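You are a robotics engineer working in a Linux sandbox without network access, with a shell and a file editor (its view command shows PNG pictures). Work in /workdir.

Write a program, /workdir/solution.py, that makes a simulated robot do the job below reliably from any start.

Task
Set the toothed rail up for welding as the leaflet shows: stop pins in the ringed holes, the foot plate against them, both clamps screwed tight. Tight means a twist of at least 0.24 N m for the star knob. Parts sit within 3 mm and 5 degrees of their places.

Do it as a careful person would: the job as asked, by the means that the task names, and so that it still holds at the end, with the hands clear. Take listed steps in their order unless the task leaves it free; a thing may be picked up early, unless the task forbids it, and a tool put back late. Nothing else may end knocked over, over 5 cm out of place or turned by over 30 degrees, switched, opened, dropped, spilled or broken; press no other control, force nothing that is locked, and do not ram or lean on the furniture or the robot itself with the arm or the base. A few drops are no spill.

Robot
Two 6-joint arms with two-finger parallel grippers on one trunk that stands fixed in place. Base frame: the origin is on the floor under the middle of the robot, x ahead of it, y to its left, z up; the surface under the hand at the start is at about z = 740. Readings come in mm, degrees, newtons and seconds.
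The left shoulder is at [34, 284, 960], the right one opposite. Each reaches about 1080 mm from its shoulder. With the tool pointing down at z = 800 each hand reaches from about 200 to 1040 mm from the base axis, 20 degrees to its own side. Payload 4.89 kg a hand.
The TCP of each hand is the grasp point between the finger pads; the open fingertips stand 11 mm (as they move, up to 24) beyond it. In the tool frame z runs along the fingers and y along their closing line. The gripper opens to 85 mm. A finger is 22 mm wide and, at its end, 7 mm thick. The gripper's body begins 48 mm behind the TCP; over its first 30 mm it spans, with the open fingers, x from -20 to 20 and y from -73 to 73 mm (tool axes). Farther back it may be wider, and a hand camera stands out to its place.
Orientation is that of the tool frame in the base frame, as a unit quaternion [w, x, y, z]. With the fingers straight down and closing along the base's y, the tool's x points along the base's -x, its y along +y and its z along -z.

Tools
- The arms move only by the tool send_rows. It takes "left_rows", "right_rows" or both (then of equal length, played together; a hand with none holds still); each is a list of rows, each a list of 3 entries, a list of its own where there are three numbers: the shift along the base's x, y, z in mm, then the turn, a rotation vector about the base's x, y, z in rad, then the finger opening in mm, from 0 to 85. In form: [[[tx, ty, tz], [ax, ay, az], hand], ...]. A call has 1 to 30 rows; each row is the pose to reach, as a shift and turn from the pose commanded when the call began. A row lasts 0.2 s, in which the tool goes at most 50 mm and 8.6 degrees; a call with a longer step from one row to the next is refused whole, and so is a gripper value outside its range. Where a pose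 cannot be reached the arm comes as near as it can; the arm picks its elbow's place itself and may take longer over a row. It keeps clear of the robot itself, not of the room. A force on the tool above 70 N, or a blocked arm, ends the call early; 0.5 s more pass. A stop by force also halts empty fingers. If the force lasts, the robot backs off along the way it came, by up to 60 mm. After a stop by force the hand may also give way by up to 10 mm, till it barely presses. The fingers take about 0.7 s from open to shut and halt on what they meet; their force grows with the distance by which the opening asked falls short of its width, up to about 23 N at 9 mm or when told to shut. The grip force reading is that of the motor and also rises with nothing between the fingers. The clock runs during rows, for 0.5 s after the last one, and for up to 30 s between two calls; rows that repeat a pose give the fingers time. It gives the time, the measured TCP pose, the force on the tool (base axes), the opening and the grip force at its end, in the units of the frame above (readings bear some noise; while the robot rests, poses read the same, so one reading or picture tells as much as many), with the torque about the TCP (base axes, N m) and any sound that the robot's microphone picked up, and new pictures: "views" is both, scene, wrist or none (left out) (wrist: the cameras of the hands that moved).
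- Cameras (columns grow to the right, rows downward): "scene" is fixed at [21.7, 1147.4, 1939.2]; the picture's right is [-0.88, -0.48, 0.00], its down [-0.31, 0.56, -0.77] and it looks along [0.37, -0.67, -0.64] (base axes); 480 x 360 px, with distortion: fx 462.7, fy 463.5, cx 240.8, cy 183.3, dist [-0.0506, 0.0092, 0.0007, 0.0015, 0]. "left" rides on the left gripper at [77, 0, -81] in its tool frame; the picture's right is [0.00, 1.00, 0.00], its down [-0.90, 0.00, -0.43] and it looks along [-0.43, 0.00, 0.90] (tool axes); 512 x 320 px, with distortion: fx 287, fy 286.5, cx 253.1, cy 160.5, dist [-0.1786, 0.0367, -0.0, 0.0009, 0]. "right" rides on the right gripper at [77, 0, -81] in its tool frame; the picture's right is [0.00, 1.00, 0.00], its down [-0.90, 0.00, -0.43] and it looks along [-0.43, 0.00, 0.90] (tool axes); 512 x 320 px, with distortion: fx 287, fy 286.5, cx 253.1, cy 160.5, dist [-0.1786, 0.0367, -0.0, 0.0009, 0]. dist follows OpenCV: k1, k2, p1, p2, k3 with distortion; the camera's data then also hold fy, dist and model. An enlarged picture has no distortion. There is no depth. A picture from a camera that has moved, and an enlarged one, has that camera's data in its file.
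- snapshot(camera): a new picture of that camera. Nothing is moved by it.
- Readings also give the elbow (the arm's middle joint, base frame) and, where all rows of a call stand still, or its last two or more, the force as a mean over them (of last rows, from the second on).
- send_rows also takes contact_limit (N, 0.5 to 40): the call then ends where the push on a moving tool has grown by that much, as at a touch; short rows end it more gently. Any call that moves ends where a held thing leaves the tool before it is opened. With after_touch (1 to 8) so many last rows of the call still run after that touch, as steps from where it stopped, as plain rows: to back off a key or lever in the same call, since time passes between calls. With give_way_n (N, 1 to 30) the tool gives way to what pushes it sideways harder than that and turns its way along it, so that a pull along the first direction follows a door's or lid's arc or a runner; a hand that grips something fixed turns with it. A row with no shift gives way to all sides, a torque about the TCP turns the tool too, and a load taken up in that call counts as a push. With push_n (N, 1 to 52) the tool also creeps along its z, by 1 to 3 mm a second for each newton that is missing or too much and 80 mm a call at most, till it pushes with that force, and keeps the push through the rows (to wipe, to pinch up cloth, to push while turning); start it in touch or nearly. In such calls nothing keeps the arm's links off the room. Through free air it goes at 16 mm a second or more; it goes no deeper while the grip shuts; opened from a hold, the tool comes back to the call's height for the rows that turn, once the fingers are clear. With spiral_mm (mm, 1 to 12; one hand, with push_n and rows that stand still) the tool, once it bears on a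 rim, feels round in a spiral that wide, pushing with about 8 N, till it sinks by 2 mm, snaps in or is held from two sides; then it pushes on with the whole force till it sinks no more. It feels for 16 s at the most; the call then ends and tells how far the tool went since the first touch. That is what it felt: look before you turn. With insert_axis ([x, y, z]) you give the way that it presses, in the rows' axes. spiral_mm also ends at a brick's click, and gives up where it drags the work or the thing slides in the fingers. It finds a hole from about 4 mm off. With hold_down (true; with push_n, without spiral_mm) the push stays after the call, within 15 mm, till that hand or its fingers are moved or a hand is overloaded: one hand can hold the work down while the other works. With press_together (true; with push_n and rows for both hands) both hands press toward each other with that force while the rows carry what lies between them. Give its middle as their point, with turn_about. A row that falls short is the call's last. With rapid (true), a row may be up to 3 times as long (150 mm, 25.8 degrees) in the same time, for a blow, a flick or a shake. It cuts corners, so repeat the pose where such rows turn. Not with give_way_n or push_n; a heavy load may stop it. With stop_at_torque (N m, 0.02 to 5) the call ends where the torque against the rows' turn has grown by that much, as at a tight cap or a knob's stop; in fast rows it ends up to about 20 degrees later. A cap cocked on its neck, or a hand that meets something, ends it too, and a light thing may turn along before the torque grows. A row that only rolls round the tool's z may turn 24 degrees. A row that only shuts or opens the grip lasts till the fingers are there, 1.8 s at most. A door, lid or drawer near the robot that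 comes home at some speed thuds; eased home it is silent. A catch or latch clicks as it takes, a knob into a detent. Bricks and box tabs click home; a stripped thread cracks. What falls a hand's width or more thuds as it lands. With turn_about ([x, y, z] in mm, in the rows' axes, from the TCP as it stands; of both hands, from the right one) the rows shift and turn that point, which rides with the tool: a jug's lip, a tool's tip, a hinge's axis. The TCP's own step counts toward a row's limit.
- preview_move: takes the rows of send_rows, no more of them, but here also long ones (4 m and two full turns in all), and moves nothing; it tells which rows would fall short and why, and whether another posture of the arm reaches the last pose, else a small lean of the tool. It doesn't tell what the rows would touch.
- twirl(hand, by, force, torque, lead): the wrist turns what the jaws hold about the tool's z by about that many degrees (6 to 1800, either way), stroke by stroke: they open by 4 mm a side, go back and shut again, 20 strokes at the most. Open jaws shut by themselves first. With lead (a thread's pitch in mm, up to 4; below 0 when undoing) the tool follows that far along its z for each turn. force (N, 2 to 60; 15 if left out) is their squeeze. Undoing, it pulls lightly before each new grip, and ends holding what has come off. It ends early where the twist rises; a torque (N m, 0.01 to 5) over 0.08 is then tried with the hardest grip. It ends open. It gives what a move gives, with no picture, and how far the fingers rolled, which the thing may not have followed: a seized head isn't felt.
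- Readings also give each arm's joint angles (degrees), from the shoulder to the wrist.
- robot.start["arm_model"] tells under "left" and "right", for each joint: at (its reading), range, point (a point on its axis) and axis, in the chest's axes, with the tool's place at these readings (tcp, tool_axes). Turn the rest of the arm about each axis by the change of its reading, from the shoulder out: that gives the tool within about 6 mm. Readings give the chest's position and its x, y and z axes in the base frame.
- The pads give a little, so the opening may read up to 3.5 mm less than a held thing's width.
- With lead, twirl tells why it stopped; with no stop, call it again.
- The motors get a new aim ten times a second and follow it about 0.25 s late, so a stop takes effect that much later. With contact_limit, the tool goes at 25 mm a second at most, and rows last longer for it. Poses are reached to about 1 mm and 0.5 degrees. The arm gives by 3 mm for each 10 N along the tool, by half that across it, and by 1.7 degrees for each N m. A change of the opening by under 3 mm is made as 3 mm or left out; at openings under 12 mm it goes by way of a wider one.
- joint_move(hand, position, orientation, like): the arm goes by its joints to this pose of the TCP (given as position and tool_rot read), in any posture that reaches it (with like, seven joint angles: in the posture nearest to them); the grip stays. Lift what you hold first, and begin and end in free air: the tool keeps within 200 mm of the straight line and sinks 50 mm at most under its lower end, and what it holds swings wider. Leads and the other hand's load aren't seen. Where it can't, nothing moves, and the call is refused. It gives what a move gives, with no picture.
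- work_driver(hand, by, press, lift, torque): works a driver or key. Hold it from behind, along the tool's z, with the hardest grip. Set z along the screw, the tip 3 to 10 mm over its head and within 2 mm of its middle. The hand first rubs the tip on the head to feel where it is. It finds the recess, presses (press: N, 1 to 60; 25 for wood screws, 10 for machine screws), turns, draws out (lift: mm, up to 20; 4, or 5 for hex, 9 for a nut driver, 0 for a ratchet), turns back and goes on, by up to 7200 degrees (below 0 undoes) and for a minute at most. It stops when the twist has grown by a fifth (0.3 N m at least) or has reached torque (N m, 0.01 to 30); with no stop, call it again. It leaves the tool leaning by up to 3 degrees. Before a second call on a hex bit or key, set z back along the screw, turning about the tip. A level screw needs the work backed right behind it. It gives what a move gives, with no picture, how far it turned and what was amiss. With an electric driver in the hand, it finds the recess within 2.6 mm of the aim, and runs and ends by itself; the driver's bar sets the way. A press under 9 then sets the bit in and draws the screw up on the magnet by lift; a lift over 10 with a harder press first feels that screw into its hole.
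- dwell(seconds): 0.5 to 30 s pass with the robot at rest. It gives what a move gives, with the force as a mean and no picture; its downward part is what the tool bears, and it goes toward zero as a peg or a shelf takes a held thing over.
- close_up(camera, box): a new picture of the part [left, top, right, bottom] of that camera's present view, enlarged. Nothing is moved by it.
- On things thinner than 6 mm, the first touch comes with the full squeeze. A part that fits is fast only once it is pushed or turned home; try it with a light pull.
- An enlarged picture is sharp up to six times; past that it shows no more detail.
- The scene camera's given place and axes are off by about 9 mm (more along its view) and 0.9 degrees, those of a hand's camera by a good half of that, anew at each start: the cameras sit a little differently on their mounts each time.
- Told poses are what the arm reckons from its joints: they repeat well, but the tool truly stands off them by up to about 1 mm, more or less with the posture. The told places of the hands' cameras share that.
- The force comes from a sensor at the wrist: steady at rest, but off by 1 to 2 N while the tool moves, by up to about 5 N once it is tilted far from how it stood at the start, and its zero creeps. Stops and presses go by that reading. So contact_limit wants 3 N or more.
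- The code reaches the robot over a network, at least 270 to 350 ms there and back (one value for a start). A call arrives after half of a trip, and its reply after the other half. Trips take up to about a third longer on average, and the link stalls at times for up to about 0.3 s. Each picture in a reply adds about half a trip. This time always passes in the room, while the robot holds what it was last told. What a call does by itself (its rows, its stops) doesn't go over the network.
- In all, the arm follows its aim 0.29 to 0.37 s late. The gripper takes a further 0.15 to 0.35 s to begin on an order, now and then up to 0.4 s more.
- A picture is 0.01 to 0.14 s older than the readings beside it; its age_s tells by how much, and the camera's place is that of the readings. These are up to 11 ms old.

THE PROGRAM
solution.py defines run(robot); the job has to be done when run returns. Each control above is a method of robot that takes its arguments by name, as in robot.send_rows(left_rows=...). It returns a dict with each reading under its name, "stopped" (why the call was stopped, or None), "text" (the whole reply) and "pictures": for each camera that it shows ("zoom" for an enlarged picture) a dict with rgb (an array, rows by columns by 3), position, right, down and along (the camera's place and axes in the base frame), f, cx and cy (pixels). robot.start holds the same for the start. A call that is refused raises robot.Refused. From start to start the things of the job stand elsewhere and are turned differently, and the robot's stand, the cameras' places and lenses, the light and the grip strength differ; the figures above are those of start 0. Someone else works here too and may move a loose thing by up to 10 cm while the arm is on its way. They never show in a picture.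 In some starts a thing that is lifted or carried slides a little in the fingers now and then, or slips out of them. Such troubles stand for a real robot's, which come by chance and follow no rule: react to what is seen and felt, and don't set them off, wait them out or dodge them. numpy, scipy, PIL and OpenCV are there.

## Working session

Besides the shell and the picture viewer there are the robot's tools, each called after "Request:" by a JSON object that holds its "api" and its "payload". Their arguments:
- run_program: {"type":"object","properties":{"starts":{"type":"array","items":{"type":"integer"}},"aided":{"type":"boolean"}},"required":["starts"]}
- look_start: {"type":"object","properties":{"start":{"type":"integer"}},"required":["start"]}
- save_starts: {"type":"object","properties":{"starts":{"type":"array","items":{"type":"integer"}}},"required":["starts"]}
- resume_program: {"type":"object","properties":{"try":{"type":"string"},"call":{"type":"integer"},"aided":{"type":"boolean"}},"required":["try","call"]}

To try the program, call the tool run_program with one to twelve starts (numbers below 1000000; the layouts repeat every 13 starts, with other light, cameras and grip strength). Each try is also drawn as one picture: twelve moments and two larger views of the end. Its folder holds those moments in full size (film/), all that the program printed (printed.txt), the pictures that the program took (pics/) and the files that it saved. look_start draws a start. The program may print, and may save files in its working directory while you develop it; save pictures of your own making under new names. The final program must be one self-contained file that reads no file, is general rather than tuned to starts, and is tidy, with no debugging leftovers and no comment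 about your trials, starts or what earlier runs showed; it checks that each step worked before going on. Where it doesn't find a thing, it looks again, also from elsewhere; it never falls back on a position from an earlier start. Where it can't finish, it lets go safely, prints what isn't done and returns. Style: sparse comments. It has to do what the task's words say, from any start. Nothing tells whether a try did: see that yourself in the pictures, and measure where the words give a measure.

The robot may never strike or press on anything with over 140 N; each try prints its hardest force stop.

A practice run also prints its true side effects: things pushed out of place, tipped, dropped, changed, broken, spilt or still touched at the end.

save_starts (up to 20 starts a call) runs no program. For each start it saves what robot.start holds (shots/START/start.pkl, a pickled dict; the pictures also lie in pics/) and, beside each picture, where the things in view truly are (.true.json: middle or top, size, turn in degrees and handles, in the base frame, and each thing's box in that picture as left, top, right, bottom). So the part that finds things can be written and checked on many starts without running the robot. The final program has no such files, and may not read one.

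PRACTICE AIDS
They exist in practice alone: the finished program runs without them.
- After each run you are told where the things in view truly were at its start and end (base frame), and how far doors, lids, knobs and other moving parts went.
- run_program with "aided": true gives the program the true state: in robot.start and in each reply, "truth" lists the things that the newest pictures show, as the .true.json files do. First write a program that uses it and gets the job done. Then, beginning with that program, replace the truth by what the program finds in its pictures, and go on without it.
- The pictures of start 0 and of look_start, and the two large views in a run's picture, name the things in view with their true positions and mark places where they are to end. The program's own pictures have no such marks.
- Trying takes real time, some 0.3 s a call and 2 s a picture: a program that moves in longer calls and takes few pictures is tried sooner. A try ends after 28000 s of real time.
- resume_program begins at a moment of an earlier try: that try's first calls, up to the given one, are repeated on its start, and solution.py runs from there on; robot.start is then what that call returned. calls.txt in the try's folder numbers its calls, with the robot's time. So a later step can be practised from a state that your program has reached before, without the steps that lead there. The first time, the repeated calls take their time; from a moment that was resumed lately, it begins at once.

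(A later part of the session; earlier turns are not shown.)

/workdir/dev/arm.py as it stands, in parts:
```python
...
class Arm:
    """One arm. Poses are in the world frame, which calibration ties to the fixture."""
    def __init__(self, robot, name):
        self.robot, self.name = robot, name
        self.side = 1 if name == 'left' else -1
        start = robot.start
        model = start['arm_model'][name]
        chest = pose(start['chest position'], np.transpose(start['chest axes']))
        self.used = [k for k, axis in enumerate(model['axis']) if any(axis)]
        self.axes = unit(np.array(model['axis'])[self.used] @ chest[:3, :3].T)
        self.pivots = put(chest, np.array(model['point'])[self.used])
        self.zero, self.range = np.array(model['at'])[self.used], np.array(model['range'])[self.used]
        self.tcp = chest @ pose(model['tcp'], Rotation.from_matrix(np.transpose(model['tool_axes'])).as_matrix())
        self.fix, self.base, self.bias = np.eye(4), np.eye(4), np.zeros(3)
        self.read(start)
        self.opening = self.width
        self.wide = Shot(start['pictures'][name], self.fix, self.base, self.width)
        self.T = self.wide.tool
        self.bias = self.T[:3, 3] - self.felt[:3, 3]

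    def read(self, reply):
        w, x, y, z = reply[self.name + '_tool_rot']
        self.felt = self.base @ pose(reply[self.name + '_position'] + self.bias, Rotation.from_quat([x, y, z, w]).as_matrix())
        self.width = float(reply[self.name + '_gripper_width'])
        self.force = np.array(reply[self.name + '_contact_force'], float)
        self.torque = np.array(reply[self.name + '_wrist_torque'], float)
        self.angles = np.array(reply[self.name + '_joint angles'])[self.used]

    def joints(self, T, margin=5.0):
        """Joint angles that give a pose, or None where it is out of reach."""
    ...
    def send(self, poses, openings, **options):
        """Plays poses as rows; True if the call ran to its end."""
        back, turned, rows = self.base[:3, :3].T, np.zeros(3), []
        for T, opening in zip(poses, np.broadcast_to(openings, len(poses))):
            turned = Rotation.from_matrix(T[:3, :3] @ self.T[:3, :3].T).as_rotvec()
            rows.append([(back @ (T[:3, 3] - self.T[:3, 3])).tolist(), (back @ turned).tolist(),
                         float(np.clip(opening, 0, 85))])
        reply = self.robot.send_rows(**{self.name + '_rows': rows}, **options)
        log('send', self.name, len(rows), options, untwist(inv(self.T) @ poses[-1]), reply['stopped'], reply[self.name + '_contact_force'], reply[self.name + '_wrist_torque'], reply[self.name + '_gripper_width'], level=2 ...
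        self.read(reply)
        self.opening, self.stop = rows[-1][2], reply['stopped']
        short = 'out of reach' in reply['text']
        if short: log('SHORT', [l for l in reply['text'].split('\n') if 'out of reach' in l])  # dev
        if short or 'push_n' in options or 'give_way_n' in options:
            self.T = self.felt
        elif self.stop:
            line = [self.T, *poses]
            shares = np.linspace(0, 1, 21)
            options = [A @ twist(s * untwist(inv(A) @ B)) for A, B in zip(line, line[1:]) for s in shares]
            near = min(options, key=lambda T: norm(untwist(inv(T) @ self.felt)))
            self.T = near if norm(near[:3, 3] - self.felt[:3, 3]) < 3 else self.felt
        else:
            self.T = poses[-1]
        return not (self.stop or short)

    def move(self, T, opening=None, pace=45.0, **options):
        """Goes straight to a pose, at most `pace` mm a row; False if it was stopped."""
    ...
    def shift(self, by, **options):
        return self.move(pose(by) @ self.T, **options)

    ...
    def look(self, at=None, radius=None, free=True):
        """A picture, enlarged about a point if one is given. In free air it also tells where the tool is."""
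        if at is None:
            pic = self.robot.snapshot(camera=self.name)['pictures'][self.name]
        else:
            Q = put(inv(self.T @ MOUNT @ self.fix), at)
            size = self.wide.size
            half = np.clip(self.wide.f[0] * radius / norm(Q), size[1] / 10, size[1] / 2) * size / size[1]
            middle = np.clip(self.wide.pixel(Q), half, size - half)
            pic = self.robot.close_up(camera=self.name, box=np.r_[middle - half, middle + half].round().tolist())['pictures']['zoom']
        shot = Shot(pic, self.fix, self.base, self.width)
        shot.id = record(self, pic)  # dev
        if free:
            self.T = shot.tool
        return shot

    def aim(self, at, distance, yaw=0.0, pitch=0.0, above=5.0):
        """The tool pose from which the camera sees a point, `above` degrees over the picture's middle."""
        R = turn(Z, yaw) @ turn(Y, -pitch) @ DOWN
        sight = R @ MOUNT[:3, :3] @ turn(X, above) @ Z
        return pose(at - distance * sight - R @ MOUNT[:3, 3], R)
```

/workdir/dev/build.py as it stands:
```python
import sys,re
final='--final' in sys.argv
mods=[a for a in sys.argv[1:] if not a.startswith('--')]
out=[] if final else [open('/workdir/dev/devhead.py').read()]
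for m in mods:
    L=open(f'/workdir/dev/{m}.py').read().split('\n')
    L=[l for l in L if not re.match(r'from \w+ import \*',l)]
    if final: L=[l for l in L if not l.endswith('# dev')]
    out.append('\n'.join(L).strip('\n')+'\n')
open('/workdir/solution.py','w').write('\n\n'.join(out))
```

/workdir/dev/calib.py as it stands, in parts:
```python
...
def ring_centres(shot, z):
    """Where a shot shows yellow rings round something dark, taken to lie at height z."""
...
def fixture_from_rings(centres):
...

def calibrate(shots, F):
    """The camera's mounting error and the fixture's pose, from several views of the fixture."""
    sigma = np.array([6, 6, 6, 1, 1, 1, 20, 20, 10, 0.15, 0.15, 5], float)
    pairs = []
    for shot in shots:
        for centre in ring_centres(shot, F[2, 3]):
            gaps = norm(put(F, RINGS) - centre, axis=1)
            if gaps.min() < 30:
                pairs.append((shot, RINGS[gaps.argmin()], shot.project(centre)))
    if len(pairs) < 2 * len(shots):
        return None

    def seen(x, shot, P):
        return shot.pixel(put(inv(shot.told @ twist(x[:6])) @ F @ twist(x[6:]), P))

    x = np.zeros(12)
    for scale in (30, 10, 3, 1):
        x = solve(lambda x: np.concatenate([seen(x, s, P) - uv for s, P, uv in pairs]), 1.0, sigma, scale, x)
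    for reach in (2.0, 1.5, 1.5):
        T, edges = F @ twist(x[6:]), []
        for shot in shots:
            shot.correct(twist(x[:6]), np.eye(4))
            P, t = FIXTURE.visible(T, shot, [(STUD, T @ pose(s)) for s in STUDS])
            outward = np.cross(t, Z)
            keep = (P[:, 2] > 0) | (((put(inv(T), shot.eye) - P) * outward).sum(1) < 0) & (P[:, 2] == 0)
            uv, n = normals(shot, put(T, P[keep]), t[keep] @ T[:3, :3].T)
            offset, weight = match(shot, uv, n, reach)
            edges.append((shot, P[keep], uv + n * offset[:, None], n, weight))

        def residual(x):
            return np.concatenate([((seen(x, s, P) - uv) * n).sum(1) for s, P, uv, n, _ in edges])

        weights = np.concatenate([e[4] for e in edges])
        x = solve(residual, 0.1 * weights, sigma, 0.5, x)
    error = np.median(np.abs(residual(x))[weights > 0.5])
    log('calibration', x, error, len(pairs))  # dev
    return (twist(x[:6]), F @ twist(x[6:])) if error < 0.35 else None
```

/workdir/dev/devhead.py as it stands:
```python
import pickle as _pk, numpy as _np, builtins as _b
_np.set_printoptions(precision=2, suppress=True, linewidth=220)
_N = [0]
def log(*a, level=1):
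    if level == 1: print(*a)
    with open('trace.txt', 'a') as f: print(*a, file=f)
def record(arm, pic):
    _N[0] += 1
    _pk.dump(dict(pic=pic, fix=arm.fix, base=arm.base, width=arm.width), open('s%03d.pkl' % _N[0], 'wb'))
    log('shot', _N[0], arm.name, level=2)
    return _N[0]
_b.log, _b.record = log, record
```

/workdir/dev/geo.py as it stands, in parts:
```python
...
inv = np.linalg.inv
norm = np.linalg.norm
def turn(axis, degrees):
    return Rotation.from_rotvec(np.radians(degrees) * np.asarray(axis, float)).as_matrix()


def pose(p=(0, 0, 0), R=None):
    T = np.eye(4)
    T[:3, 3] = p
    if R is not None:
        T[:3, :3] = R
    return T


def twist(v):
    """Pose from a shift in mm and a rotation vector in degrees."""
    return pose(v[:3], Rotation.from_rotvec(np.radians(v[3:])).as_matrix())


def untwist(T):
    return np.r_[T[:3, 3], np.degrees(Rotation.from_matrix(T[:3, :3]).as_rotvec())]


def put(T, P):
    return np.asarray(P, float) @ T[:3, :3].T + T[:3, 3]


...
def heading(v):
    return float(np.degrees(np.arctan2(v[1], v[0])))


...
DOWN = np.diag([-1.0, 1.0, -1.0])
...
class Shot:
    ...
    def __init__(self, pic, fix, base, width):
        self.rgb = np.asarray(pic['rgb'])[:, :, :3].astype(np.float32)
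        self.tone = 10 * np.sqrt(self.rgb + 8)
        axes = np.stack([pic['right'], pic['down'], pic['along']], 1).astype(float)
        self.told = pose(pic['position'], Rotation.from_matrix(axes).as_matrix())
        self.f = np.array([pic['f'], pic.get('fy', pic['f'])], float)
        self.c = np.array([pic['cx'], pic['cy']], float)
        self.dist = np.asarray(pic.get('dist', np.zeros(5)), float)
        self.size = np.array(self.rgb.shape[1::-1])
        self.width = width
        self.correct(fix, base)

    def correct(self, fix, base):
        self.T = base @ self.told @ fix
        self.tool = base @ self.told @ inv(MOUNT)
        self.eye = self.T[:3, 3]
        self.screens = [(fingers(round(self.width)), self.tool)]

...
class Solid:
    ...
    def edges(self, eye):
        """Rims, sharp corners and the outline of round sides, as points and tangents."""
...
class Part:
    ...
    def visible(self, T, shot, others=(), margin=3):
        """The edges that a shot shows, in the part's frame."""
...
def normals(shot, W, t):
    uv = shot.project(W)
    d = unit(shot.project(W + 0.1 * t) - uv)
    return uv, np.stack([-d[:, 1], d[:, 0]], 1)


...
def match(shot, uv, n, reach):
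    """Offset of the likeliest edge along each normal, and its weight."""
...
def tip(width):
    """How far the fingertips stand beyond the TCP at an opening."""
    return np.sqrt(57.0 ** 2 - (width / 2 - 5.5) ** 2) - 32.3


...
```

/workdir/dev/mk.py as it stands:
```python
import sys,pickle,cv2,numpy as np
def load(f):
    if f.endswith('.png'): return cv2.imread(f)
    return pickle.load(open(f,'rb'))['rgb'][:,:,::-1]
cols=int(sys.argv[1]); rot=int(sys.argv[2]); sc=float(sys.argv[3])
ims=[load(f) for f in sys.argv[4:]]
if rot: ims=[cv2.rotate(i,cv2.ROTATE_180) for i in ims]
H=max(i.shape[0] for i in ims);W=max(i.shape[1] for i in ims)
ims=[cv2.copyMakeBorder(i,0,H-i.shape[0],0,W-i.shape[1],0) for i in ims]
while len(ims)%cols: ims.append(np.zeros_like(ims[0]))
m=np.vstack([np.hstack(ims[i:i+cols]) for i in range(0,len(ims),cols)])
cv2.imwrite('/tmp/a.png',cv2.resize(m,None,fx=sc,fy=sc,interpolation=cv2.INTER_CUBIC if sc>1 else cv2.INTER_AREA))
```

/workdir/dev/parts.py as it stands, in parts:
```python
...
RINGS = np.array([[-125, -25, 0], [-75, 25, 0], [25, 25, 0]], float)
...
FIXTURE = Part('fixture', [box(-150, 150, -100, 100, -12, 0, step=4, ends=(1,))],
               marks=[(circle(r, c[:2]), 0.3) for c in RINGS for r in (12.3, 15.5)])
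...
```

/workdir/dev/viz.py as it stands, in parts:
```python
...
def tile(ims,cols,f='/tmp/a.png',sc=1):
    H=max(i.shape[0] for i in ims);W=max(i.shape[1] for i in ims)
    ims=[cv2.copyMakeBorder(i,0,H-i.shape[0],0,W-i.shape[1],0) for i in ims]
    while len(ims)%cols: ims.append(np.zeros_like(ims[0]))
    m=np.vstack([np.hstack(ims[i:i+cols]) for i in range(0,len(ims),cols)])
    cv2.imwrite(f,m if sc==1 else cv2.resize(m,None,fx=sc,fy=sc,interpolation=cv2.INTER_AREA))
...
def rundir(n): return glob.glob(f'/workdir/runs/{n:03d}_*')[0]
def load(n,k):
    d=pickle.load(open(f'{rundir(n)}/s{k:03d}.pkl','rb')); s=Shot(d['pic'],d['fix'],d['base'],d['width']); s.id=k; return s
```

```bash
cd /workdir/dev && python3 - <<'E'
s=open('geo.py').read()
s=s.replace("self.c = np.array([pic['cx'], pic['cy']], float)","self.c = np.array([pic['cx'], pic['cy']], float) - 0.5")
open('geo.py','w').write(s)
s=open('calib.py').read()
s=s.replace("0.15, 0.15, 5], float)","0.15, 0.15, 5, 0.5], float)").replace("x = np.zeros(12)","x = np.zeros(13)").replace("twist(x[6:])","twist(x[6:12])")
s=s.replace("""            edges.append((shot, P[keep], uv + n * offset[:, None], n, weight))
""","""            radius = norm(P[keep, None] - RINGS, axis=2).min(1)
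            glow = np.where(radius < 16, np.sign(radius - 14), 0)
            edges.append((shot, P[keep], uv + n * offset[:, None], n, weight, glow))
""").replace("((seen(x, s, P) - uv) * n).sum(1) for s, P, uv, n, _ in edges])","((seen(x, s, P) - uv) * n).sum(1) + x[12] * glow\n                                   for s, P, uv, n, _, glow in edges])").replace("sigma, 0.5, x)","sigma, 0.7, x)")
open('calib.py','w').write(s)
E
cat > c3.py <<'E'
from viz import *
from calib import *
info=pickle.load(open(rundir(6)+'/info.pkl','rb'))
for arm,ks in (('left',range(2,9)),('right',range(16,23))):
  S=[load(6,k) for k in ks]
  fix,F=calibrate(S[:6],pose([743.6,-28.4,776],turn(Z,-90.2)))
  for s in S:
    s.correct(fix,np.eye(4))
    P,t=FIXTURE.visible(F,s); uv,n=normals(s,put(F,P),t@F[:3,:3].T); o,w=match(s,uv,n,2)
    r=np.min([norm(P[:,:2]-c[:2],axis=1) for c in RINGS],0)
    out=[]
    for m in (abs(r-12.3)<.2,abs(r-15.5)<.2,r>20):
        m=m&(w>.5)
        A=np.c_[n[m],np.ones(m.sum())]; x=np.linalg.lstsq(A,o[m],rcond=None)[0]; out+=[x,round(np.std(o[m]-A@x),2)]
    print(s.id,round(s.f[0]),*out)
E
python3 c3.py
cat > e3.py <<'E'
from calib import *
def run(robot):
    L, R = Arm(robot, 'left'), Arm(robot, 'right')
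    R.move(pose([480, -450, 1060], DOWN))
    T0 = T = pose([700, 20, 900], DOWN)
    def d(A): return untwist(pose(A[:3,3]-T0[:3,3], A[:3,:3] @ T0[:3,:3].T))
    def err(tag):
        s = L.look(free=False); log(tag, d(T)[[0,2,5]], d(s.tool), d(L.felt)[:3])
    L.move(T)
    for k in range(14):
        T = pose([0.25, 0, 0]) @ T; L.move(T); err('x')
    for k in range(8):
        T = pose([0, 0, -2]) @ T; L.move(T, pace=2, contact_limit=5); err('z')
    for k in range(8):
        T = T @ pose(R=turn(Z,-0.15)); L.move(T); err('r')
E
python3 build.py geo parts arm calib e3
```

```text
calibration [-2.3   1.6   5.6   0.32  0.14  0.11  0.31 -0.82  1.81 -0.04 -0.03 -0.12  0.35] 0.1151461828654769 18
2 287 [-0.02 -0.01 -0.35] 0.11 [ 0.   -0.    0.45] 0.12 [-0.01 -0.38  0.17] 0.4
3 287 [ 0.02 -0.02 -0.23] 0.11 [ 0.03 -0.03  0.4 ] 0.08 [ 0.03 -0.02 -0.07] 0.17
4 287 [ 0.13  0.14 -0.26] 0.08 [0.09 0.15 0.37] 0.09 [ 0.12  0.07 -0.05] 0.15
5 287 [ 0.   -0.08 -0.25] 0.1 [ 0.02 -0.07  0.41] 0.09 [-0.08 -0.13  0.  ] 0.27
6 287 [-0.06  0.03 -0.35] 0.08 [-0.04  0.07  0.41] 0.1 [-0.03  0.14 -0.19] 0.26
7 287 [-0.06  0.13 -0.24] 0.14 [-0.05  0.14  0.42] 0.11 [-0.21  0.27 -0.1 ] 0.21
8 609 [-0.28  0.5   0.11] 0.07 [-0.26  0.51  0.42] 0.08 [-0.67  0.53  0.02] 0.02
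calibration [-2.59 -5.11  0.91  0.09 -0.17  0.06  2.69 -0.99  2.1  -0.02 -0.03  0.06  0.31] 0.12413028617398686 18
16 287 [-0.2   0.14 -0.34] 0.07 [-0.19  0.16  0.39] 0.07 [-0.14 -0.17  0.03] 0.52
17 287 [-0.07  0.02 -0.2 ] 0.11 [-0.06  0.    0.38] 0.11 [-0.04  0.02  0.  ] 0.18
18 287 [ 0.06 -0.07 -0.24] 0.08 [ 0.04 -0.04  0.32] 0.07 [ 0.08 -0.08 -0.07] 0.18
19 287 [ 0.02  0.06 -0.17] 0.13 [0.03 0.06 0.41] 0.13 [0.   0.04 0.08] 0.23
20 287 [ 0.13 -0.07 -0.31] 0.1 [ 0.16 -0.07  0.38] 0.09 [ 0.25  0.06 -0.17] 0.29
21 287 [-0.09  0.11 -0.24] 0.09 [-0.08  0.13  0.37] 0.08 [-0.12  0.28 -0.25] 0.2
22 606 [0.06 0.35 0.07] 0.07 [0.09 0.35 0.36] 0.07 [-0.21  0.6  -0.32] 0.04
```

Request:
{"api": "run_program", "payload": {"starts": [1], "aided": true}}

```text
start 1: the program ran to its end; ended at 59 s after 62 calls; force stops 0; side effects: none; picture: runs/008_start1/film.png
truly, at the start (base frame, mm): stop pin middle [760.0, -160.0, 759.0], turned 12.0 degrees; stop pin middle [795.0, -245.0, 759.0], turned 11.0 degrees; stop pin middle [505.0, -311.0, 759.0], turned -101.0 degrees; slotted foot plate middle [483.0, 370.0, 756.0], turned -101.0 degrees; toothed plate middle [680.0, 350.0, 776.0], turned -68.0 degrees; notched rib middle [591.0, 400.0, 767.0], turned -68.0 degrees; notched rib middle [621.0, 324.0, 767.0], turned -68.0 degrees; round-topped end plate middle [652.0, 248.0, 781.0], turned -68.0 degrees; strap clamp middle [615.0, -188.0, 750.0], turned -96.0 degrees; strap clamp middle [509.0, -192.0, 747.0], turned -179.0 degrees; star knob middle [420.0, -233.0, 752.0], turned 131.0 degrees; star knob middle [600.0, -343.0, 752.0], turned 130.0 degrees; plate rest middle [483.0, 372.0, 746.0], turned -101.0 degrees; plate holder middle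 [651.0, 336.0, 751.0], turned -68.0 degrees; batten middle [632.0, -220.0, 744.0], turned -96.0 degrees; pin block middle [688.0, -270.0, 751.0], turned -90.0 degrees
truly, at the end (base frame, mm): stop pin middle [760.0, -160.0, 759.0], turned 12.0 degrees; stop pin middle [795.0, -245.0, 759.0], turned 11.0 degrees; stop pin middle [505.0, -311.0, 759.0], turned -101.0 degrees; slotted foot plate middle [483.0, 370.0, 756.0], turned -101.0 degrees; toothed plate middle [680.0, 350.0, 776.0], turned -68.0 degrees; notched rib middle [591.0, 400.0, 767.0], turned -68.0 degrees; notched rib middle [621.0, 324.0, 767.0], turned -68.0 degrees; round-topped end plate middle [652.0, 248.0, 781.0], turned -68.0 degrees; strap clamp middle [615.0, -188.0, 750.0], turned -96.0 degrees; strap clamp middle [509.0, -192.0, 747.0], turned -179.0 degrees; star knob middle [420.0, -233.0, 752.0], turned 131.0 degrees; star knob middle [600.0, -343.0, 752.0], turned 130.0 degrees; leaflet middle [912.0, 15.0, 873.0], turned -89.0 degrees; batten middle [632.0, -220.0, 744.0], turned -96.0 degrees; pin block middle [688.0, -270.0, 751.0], turned -90.0 degrees; plate holder middle [651.0, 336.0, 751.0], turned -68.0 degrees
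x [0.25 0.   0.  ] [-0.06  0.16 -0.25  0.06  0.04 -0.02] [ 0.03  0.11 -0.27]
x [0.5 0.  0. ] [-0.06  0.26 -0.25  0.06  0.04 -0.02] [ 0.03  0.11 -0.27]
x [0.75 0.   0.  ] [-0.05  0.16 -0.15  0.06  0.04 -0.02] [ 0.03  0.11 -0.27]
x [1. 0. 0.] [ 0.83 -0.13 -0.27  0.07  0.05 -0.02] [ 1.13 -0.59 -0.37]
x [1.25 0.   0.  ] [ 0.83 -0.13 -0.17  0.07  0.05 -0.02] [ 1.13 -0.59 -0.37]
x [1.5 0.  0. ] [ 0.83 -0.13 -0.17  0.07  0.05 -0.02] [ 1.13 -0.59 -0.37]
x [1.75 0.   0.  ] [ 0.83 -0.13 -0.17  0.07  0.05 -0.02] [ 1.23 -0.49 -0.37]
x [2. 0. 0.] [ 0.83 -0.13 -0.17  0.07  0.05 -0.02] [ 1.13 -0.49 -0.37]
x [2.25 0.   0.  ] [ 2.04  0.27 -0.26  0.06  0.04 -0.02] [ 2.23  0.31 -0.47]
x [2.5 0.  0. ] [ 2.03  0.27 -0.27  0.06  0.05 -0.02] [ 2.13  0.11 -0.27]
x [2.75 0.   0.  ] [ 2.03  0.27 -0.27  0.06  0.05 -0.02] [ 2.13  0.11 -0.27]
x [3. 0. 0.] [ 2.03  0.27 -0.27  0.06  0.05 -0.02] [ 2.13  0.11 -0.27]
x [3.25 0.   0.  ] [ 2.94 -0.06 -0.25  0.06  0.04 -0.03] [ 3.03 -0.09 -0.27]
x [3.5 0.  0. ] [ 2.95 -0.06 -0.25  0.06  0.03 -0.03] [ 3.03 -0.09 -0.17]
z [ 3.5 -2.   0. ] [ 3.12 -0.04 -2.18  0.07  0.06 -0.03] [ 3.03 -0.19 -2.27]
z [ 3.5 -4.   0. ] [ 2.64  0.05 -4.06  0.06  0.04 -0.03] [ 3.03 -0.29 -4.07]
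z [ 3.5 -6.   0. ] [ 2.83 -0.25 -6.07  0.07  0.05 -0.04] [ 2.93 -0.19 -6.17]
z [ 3.5 -8.   0. ] [ 2.83 -0.05 -8.07  0.06  0.05 -0.02] [ 2.83 -0.19 -8.47]
z [  3.5 -10.    0. ] [  2.93  -0.25 -10.07   0.07   0.05  -0.04] [ 2.93 -0.29 -9.87]
z [  3.5 -12.    0. ] [  2.52  -0.17 -12.08   0.05   0.06  -0.03] [  2.93  -0.39 -11.87]
z [  3.5 -14.    0. ] [  2.83  -0.37 -13.97   0.07   0.05  -0.05] [  3.13  -0.29 -14.07]
z [  3.5 -16.    0. ] [  3.11  -0.34 -16.18   0.06   0.06  -0.02] [  3.23  -0.39 -16.27]
r [  3.5  -16.     0.15] [  3.11  -0.34 -16.08   0.06   0.06  -0.02] [  3.23  -0.39 -16.27]
r [  3.5 -16.    0.3] [  2.94  -0.27 -16.05   0.06   0.04   0.48] [  3.23  -0.39 -16.27]
r [  3.5  -16.     0.45] [  2.94  -0.27 -16.05   0.06   0.04   0.48] [  3.23  -0.39 -16.27]
r [  3.5 -16.    0.6] [  2.94  -0.27 -16.05   0.06   0.04   0.48] [  3.23  -0.39 -16.27]
r [  3.5  -16.     0.75] [  2.94  -0.27 -16.05   0.06   0.04   0.48] [  3.23  -0.39 -16.27]
r [  3.5 -16.    0.9] [  3.03  -0.23 -16.05   0.05   0.04   0.97] [  3.23  -0.39 -16.27]
r [  3.5  -16.     1.05] [  3.03  -0.23 -16.05   0.05   0.04   0.97] [  3.23  -0.39 -16.27]
r [  3.5 -16.    1.2] [  3.03  -0.22 -16.05   0.05   0.04   0.97] [  3.23  -0.39 -16.27]
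```

```bash
cd /workdir/dev; python3 mk.py 4 0 0.9 ../runs/006_start0/pics/{$(python3 - <<'E'
import glob,os
f=sorted(glob.glob('/workdir/runs/006_start0/pics/*.png')); print('x')
E
)} 2>/dev/null; cat > c4.py <<'E'
from viz import *
info=pickle.load(open(rundir(6)+'/info.pkl','rb'))
ids=info['survey']+[i for t,ii in info['looks'] for i in ii][:10]
tile([load(6,k).rgb[:,:,::-1].astype(np.uint8) for k in ids],4,sc=.85)
E
python3 c4.py
```

```text
(no output)
```

View /tmp/a.png

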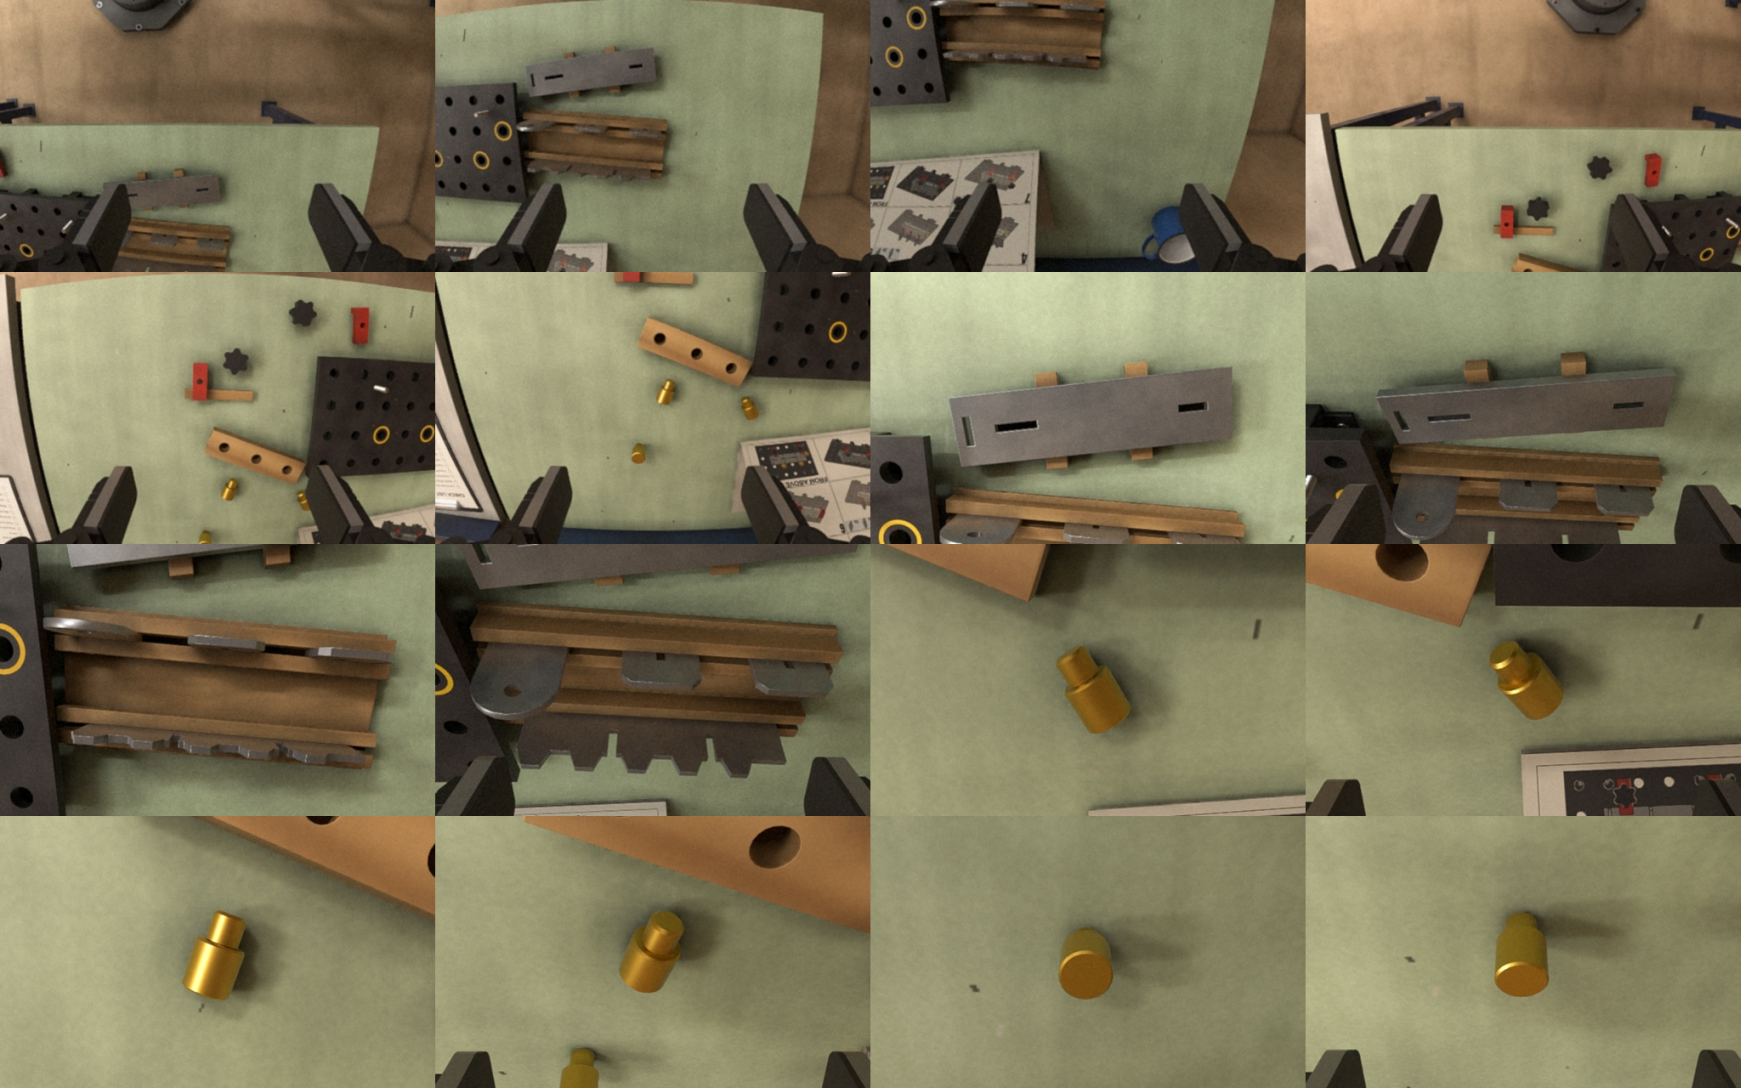

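```bash
cd /workdir/dev && python3 - <<'E'
s=open('calib.py').read()
s=s.replace('def calibrate(shots, F):','def calibrate(shots, F, height_known=False):').replace("20, 20, 10, 0.15","20, 20, 0.15 if height_known else 10, 0.15")
open('calib.py','w').write(s)
s=open('arm.py').read()
s=s.replace("""        self.bias = self.T[:3, 3] - self.felt[:3, 3]
""","""        self.bias = self.T[:3, 3] - self.felt[:3, 3]
        self.sightings, self.moved = 0, False
""")
s=s.replace("""        if short or 'push_n' in options or 'give_way_n' in options:
            self.T = self.felt
        elif self.stop:
""","""        self.moved = True
        if short or 'push_n' in options or 'give_way_n' in options:
            self.T, self.sightings = self.felt, 0
        elif self.stop:
""")
s=s.replace("""            self.T = near if norm(near[:3, 3] - self.felt[:3, 3]) < 3 else self.felt
""","""            self.T = near if norm(near[:3, 3] - self.felt[:3, 3]) < 3 else self.felt
            self.sightings = min(self.sightings, 3 if self.T is near else 0)
""")
s=s.replace("""        if free:
            self.T = shot.tool
""","""        if free and self.moved:
            # The arm settles up to half a millimetre off its command, so the command is known as a running mean.
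            error = untwist(inv(self.T) @ shot.tool)
            self.sightings = 1 if np.abs(error).max() > 1.5 else min(self.sightings + 1, 8)
            self.T, self.moved = self.T @ twist(error / self.sightings), False
""")
s=s.replace("""            options = [A @ twist(s * untwist(inv(A) @ B)) for A, B in zip(line, line[1:]) for s in shares]
            near = min(options, key""","""            stops = [A @ twist(s * untwist(inv(A) @ B)) for A, B in zip(line, line[1:]) for s in shares]
            near = min(stops, key""")
open('arm.py','w').write(s)
E
cat > e2.py <<'E'
from calib import *
def run(robot):
    import pickle
    L, R = Arm(robot, 'left'), Arm(robot, 'right')
    truth = list(robot.start['truth'])
    info = dict(survey=[], looks=[], cal={})
    park = lambda a: a.move(pose([480, 450 * a.side, 1060], DOWN))
    park(R)
    L.move(L.aim(np.array([690, 0, 776.]), 400, 0, -10))
    F = fixture_from_rings(ring_centres(L.look(), 776))
    world = None
    for A in (L, R):
        shots = []
        for yaw, pitch, dist in ((0, 22, 270), (-60, -10, 230), (-120, -8, 270), (0, -12, 210), (120, -8, 240), (60, 0, 280)):
            T = A.aim(put(F, [-45, 0, 0]), dist, yaw, pitch)
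            A.move(T); shots.append(A.look())
        info['cal'][A.name] = [s.id for s in shots]
        fix, G = calibrate(shots, F)
        A.move(pose(put(G, [0, -50, tip(12) + 8]), DOWN), 12)
        A.shift([0, 0, -16], pace=2, contact_limit=4)
        z = A.look(free=False).tool[2, 3] - tip(A.width); log('touch', z, G[2, 3], A.force)
        A.shift([0, 0, 100], opening=85)
        G[2, 3] = z
        fix, G = calibrate(shots, G, True)
        if world is None: world = pose(G[:3, 3], turn(Z, heading(G[:, 0])))
        A.fix, A.base = fix, world @ inv(G)
        A.T = A.base @ A.T
        info[A.name] = (fix, A.base); info['F'] = world; log(untwist(G))
        for x, y, pitch in ((190, 150, 5), (130, 330, 0), (-50, 330, -12)):
            A.move(A.aim(np.array([world[0, 3] + x, world[1, 3] + y * A.side, 740.]), 400, 0, pitch))
            info['survey'].append(A.look().id)
            o = robot.close_up(camera=A.name, box=[0, 0, 512, 320]); truth += list(o.get('truth', []))
        seen = {(t['name'], tuple(t['centre'])): t for t in truth}
        for t in seen.values():
            if t['name'] in (('stop pin', 'star knob', 'strap clamp') if A is R else ('slotted foot plate', 'plate holder')):
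                c = np.array(t['centre']); ids = []
                for dist, pitch0, above in ((210, -10, 12), (230, 20, 0)) if A is R else ((280, -10, 12), (280, 20, 0)):
                    for pitch in range(pitch0, 40, 3):
                        T = A.aim(c, dist, 0, pitch, above)
                        if A.joints(T) is not None: break
                    T[2, 3] = max(T[2, 3], 850)
                    A.move(T); ids.append(A.look(c, 60 if A is R else 90).id)
                info['looks'].append((t, ids))
        park(A)
    info['truth'] = list(seen.values())
    pickle.dump(info, open('info.pkl', 'wb'))
E
python3 build.py geo parts arm calib e2
```

```text
(no output)
```

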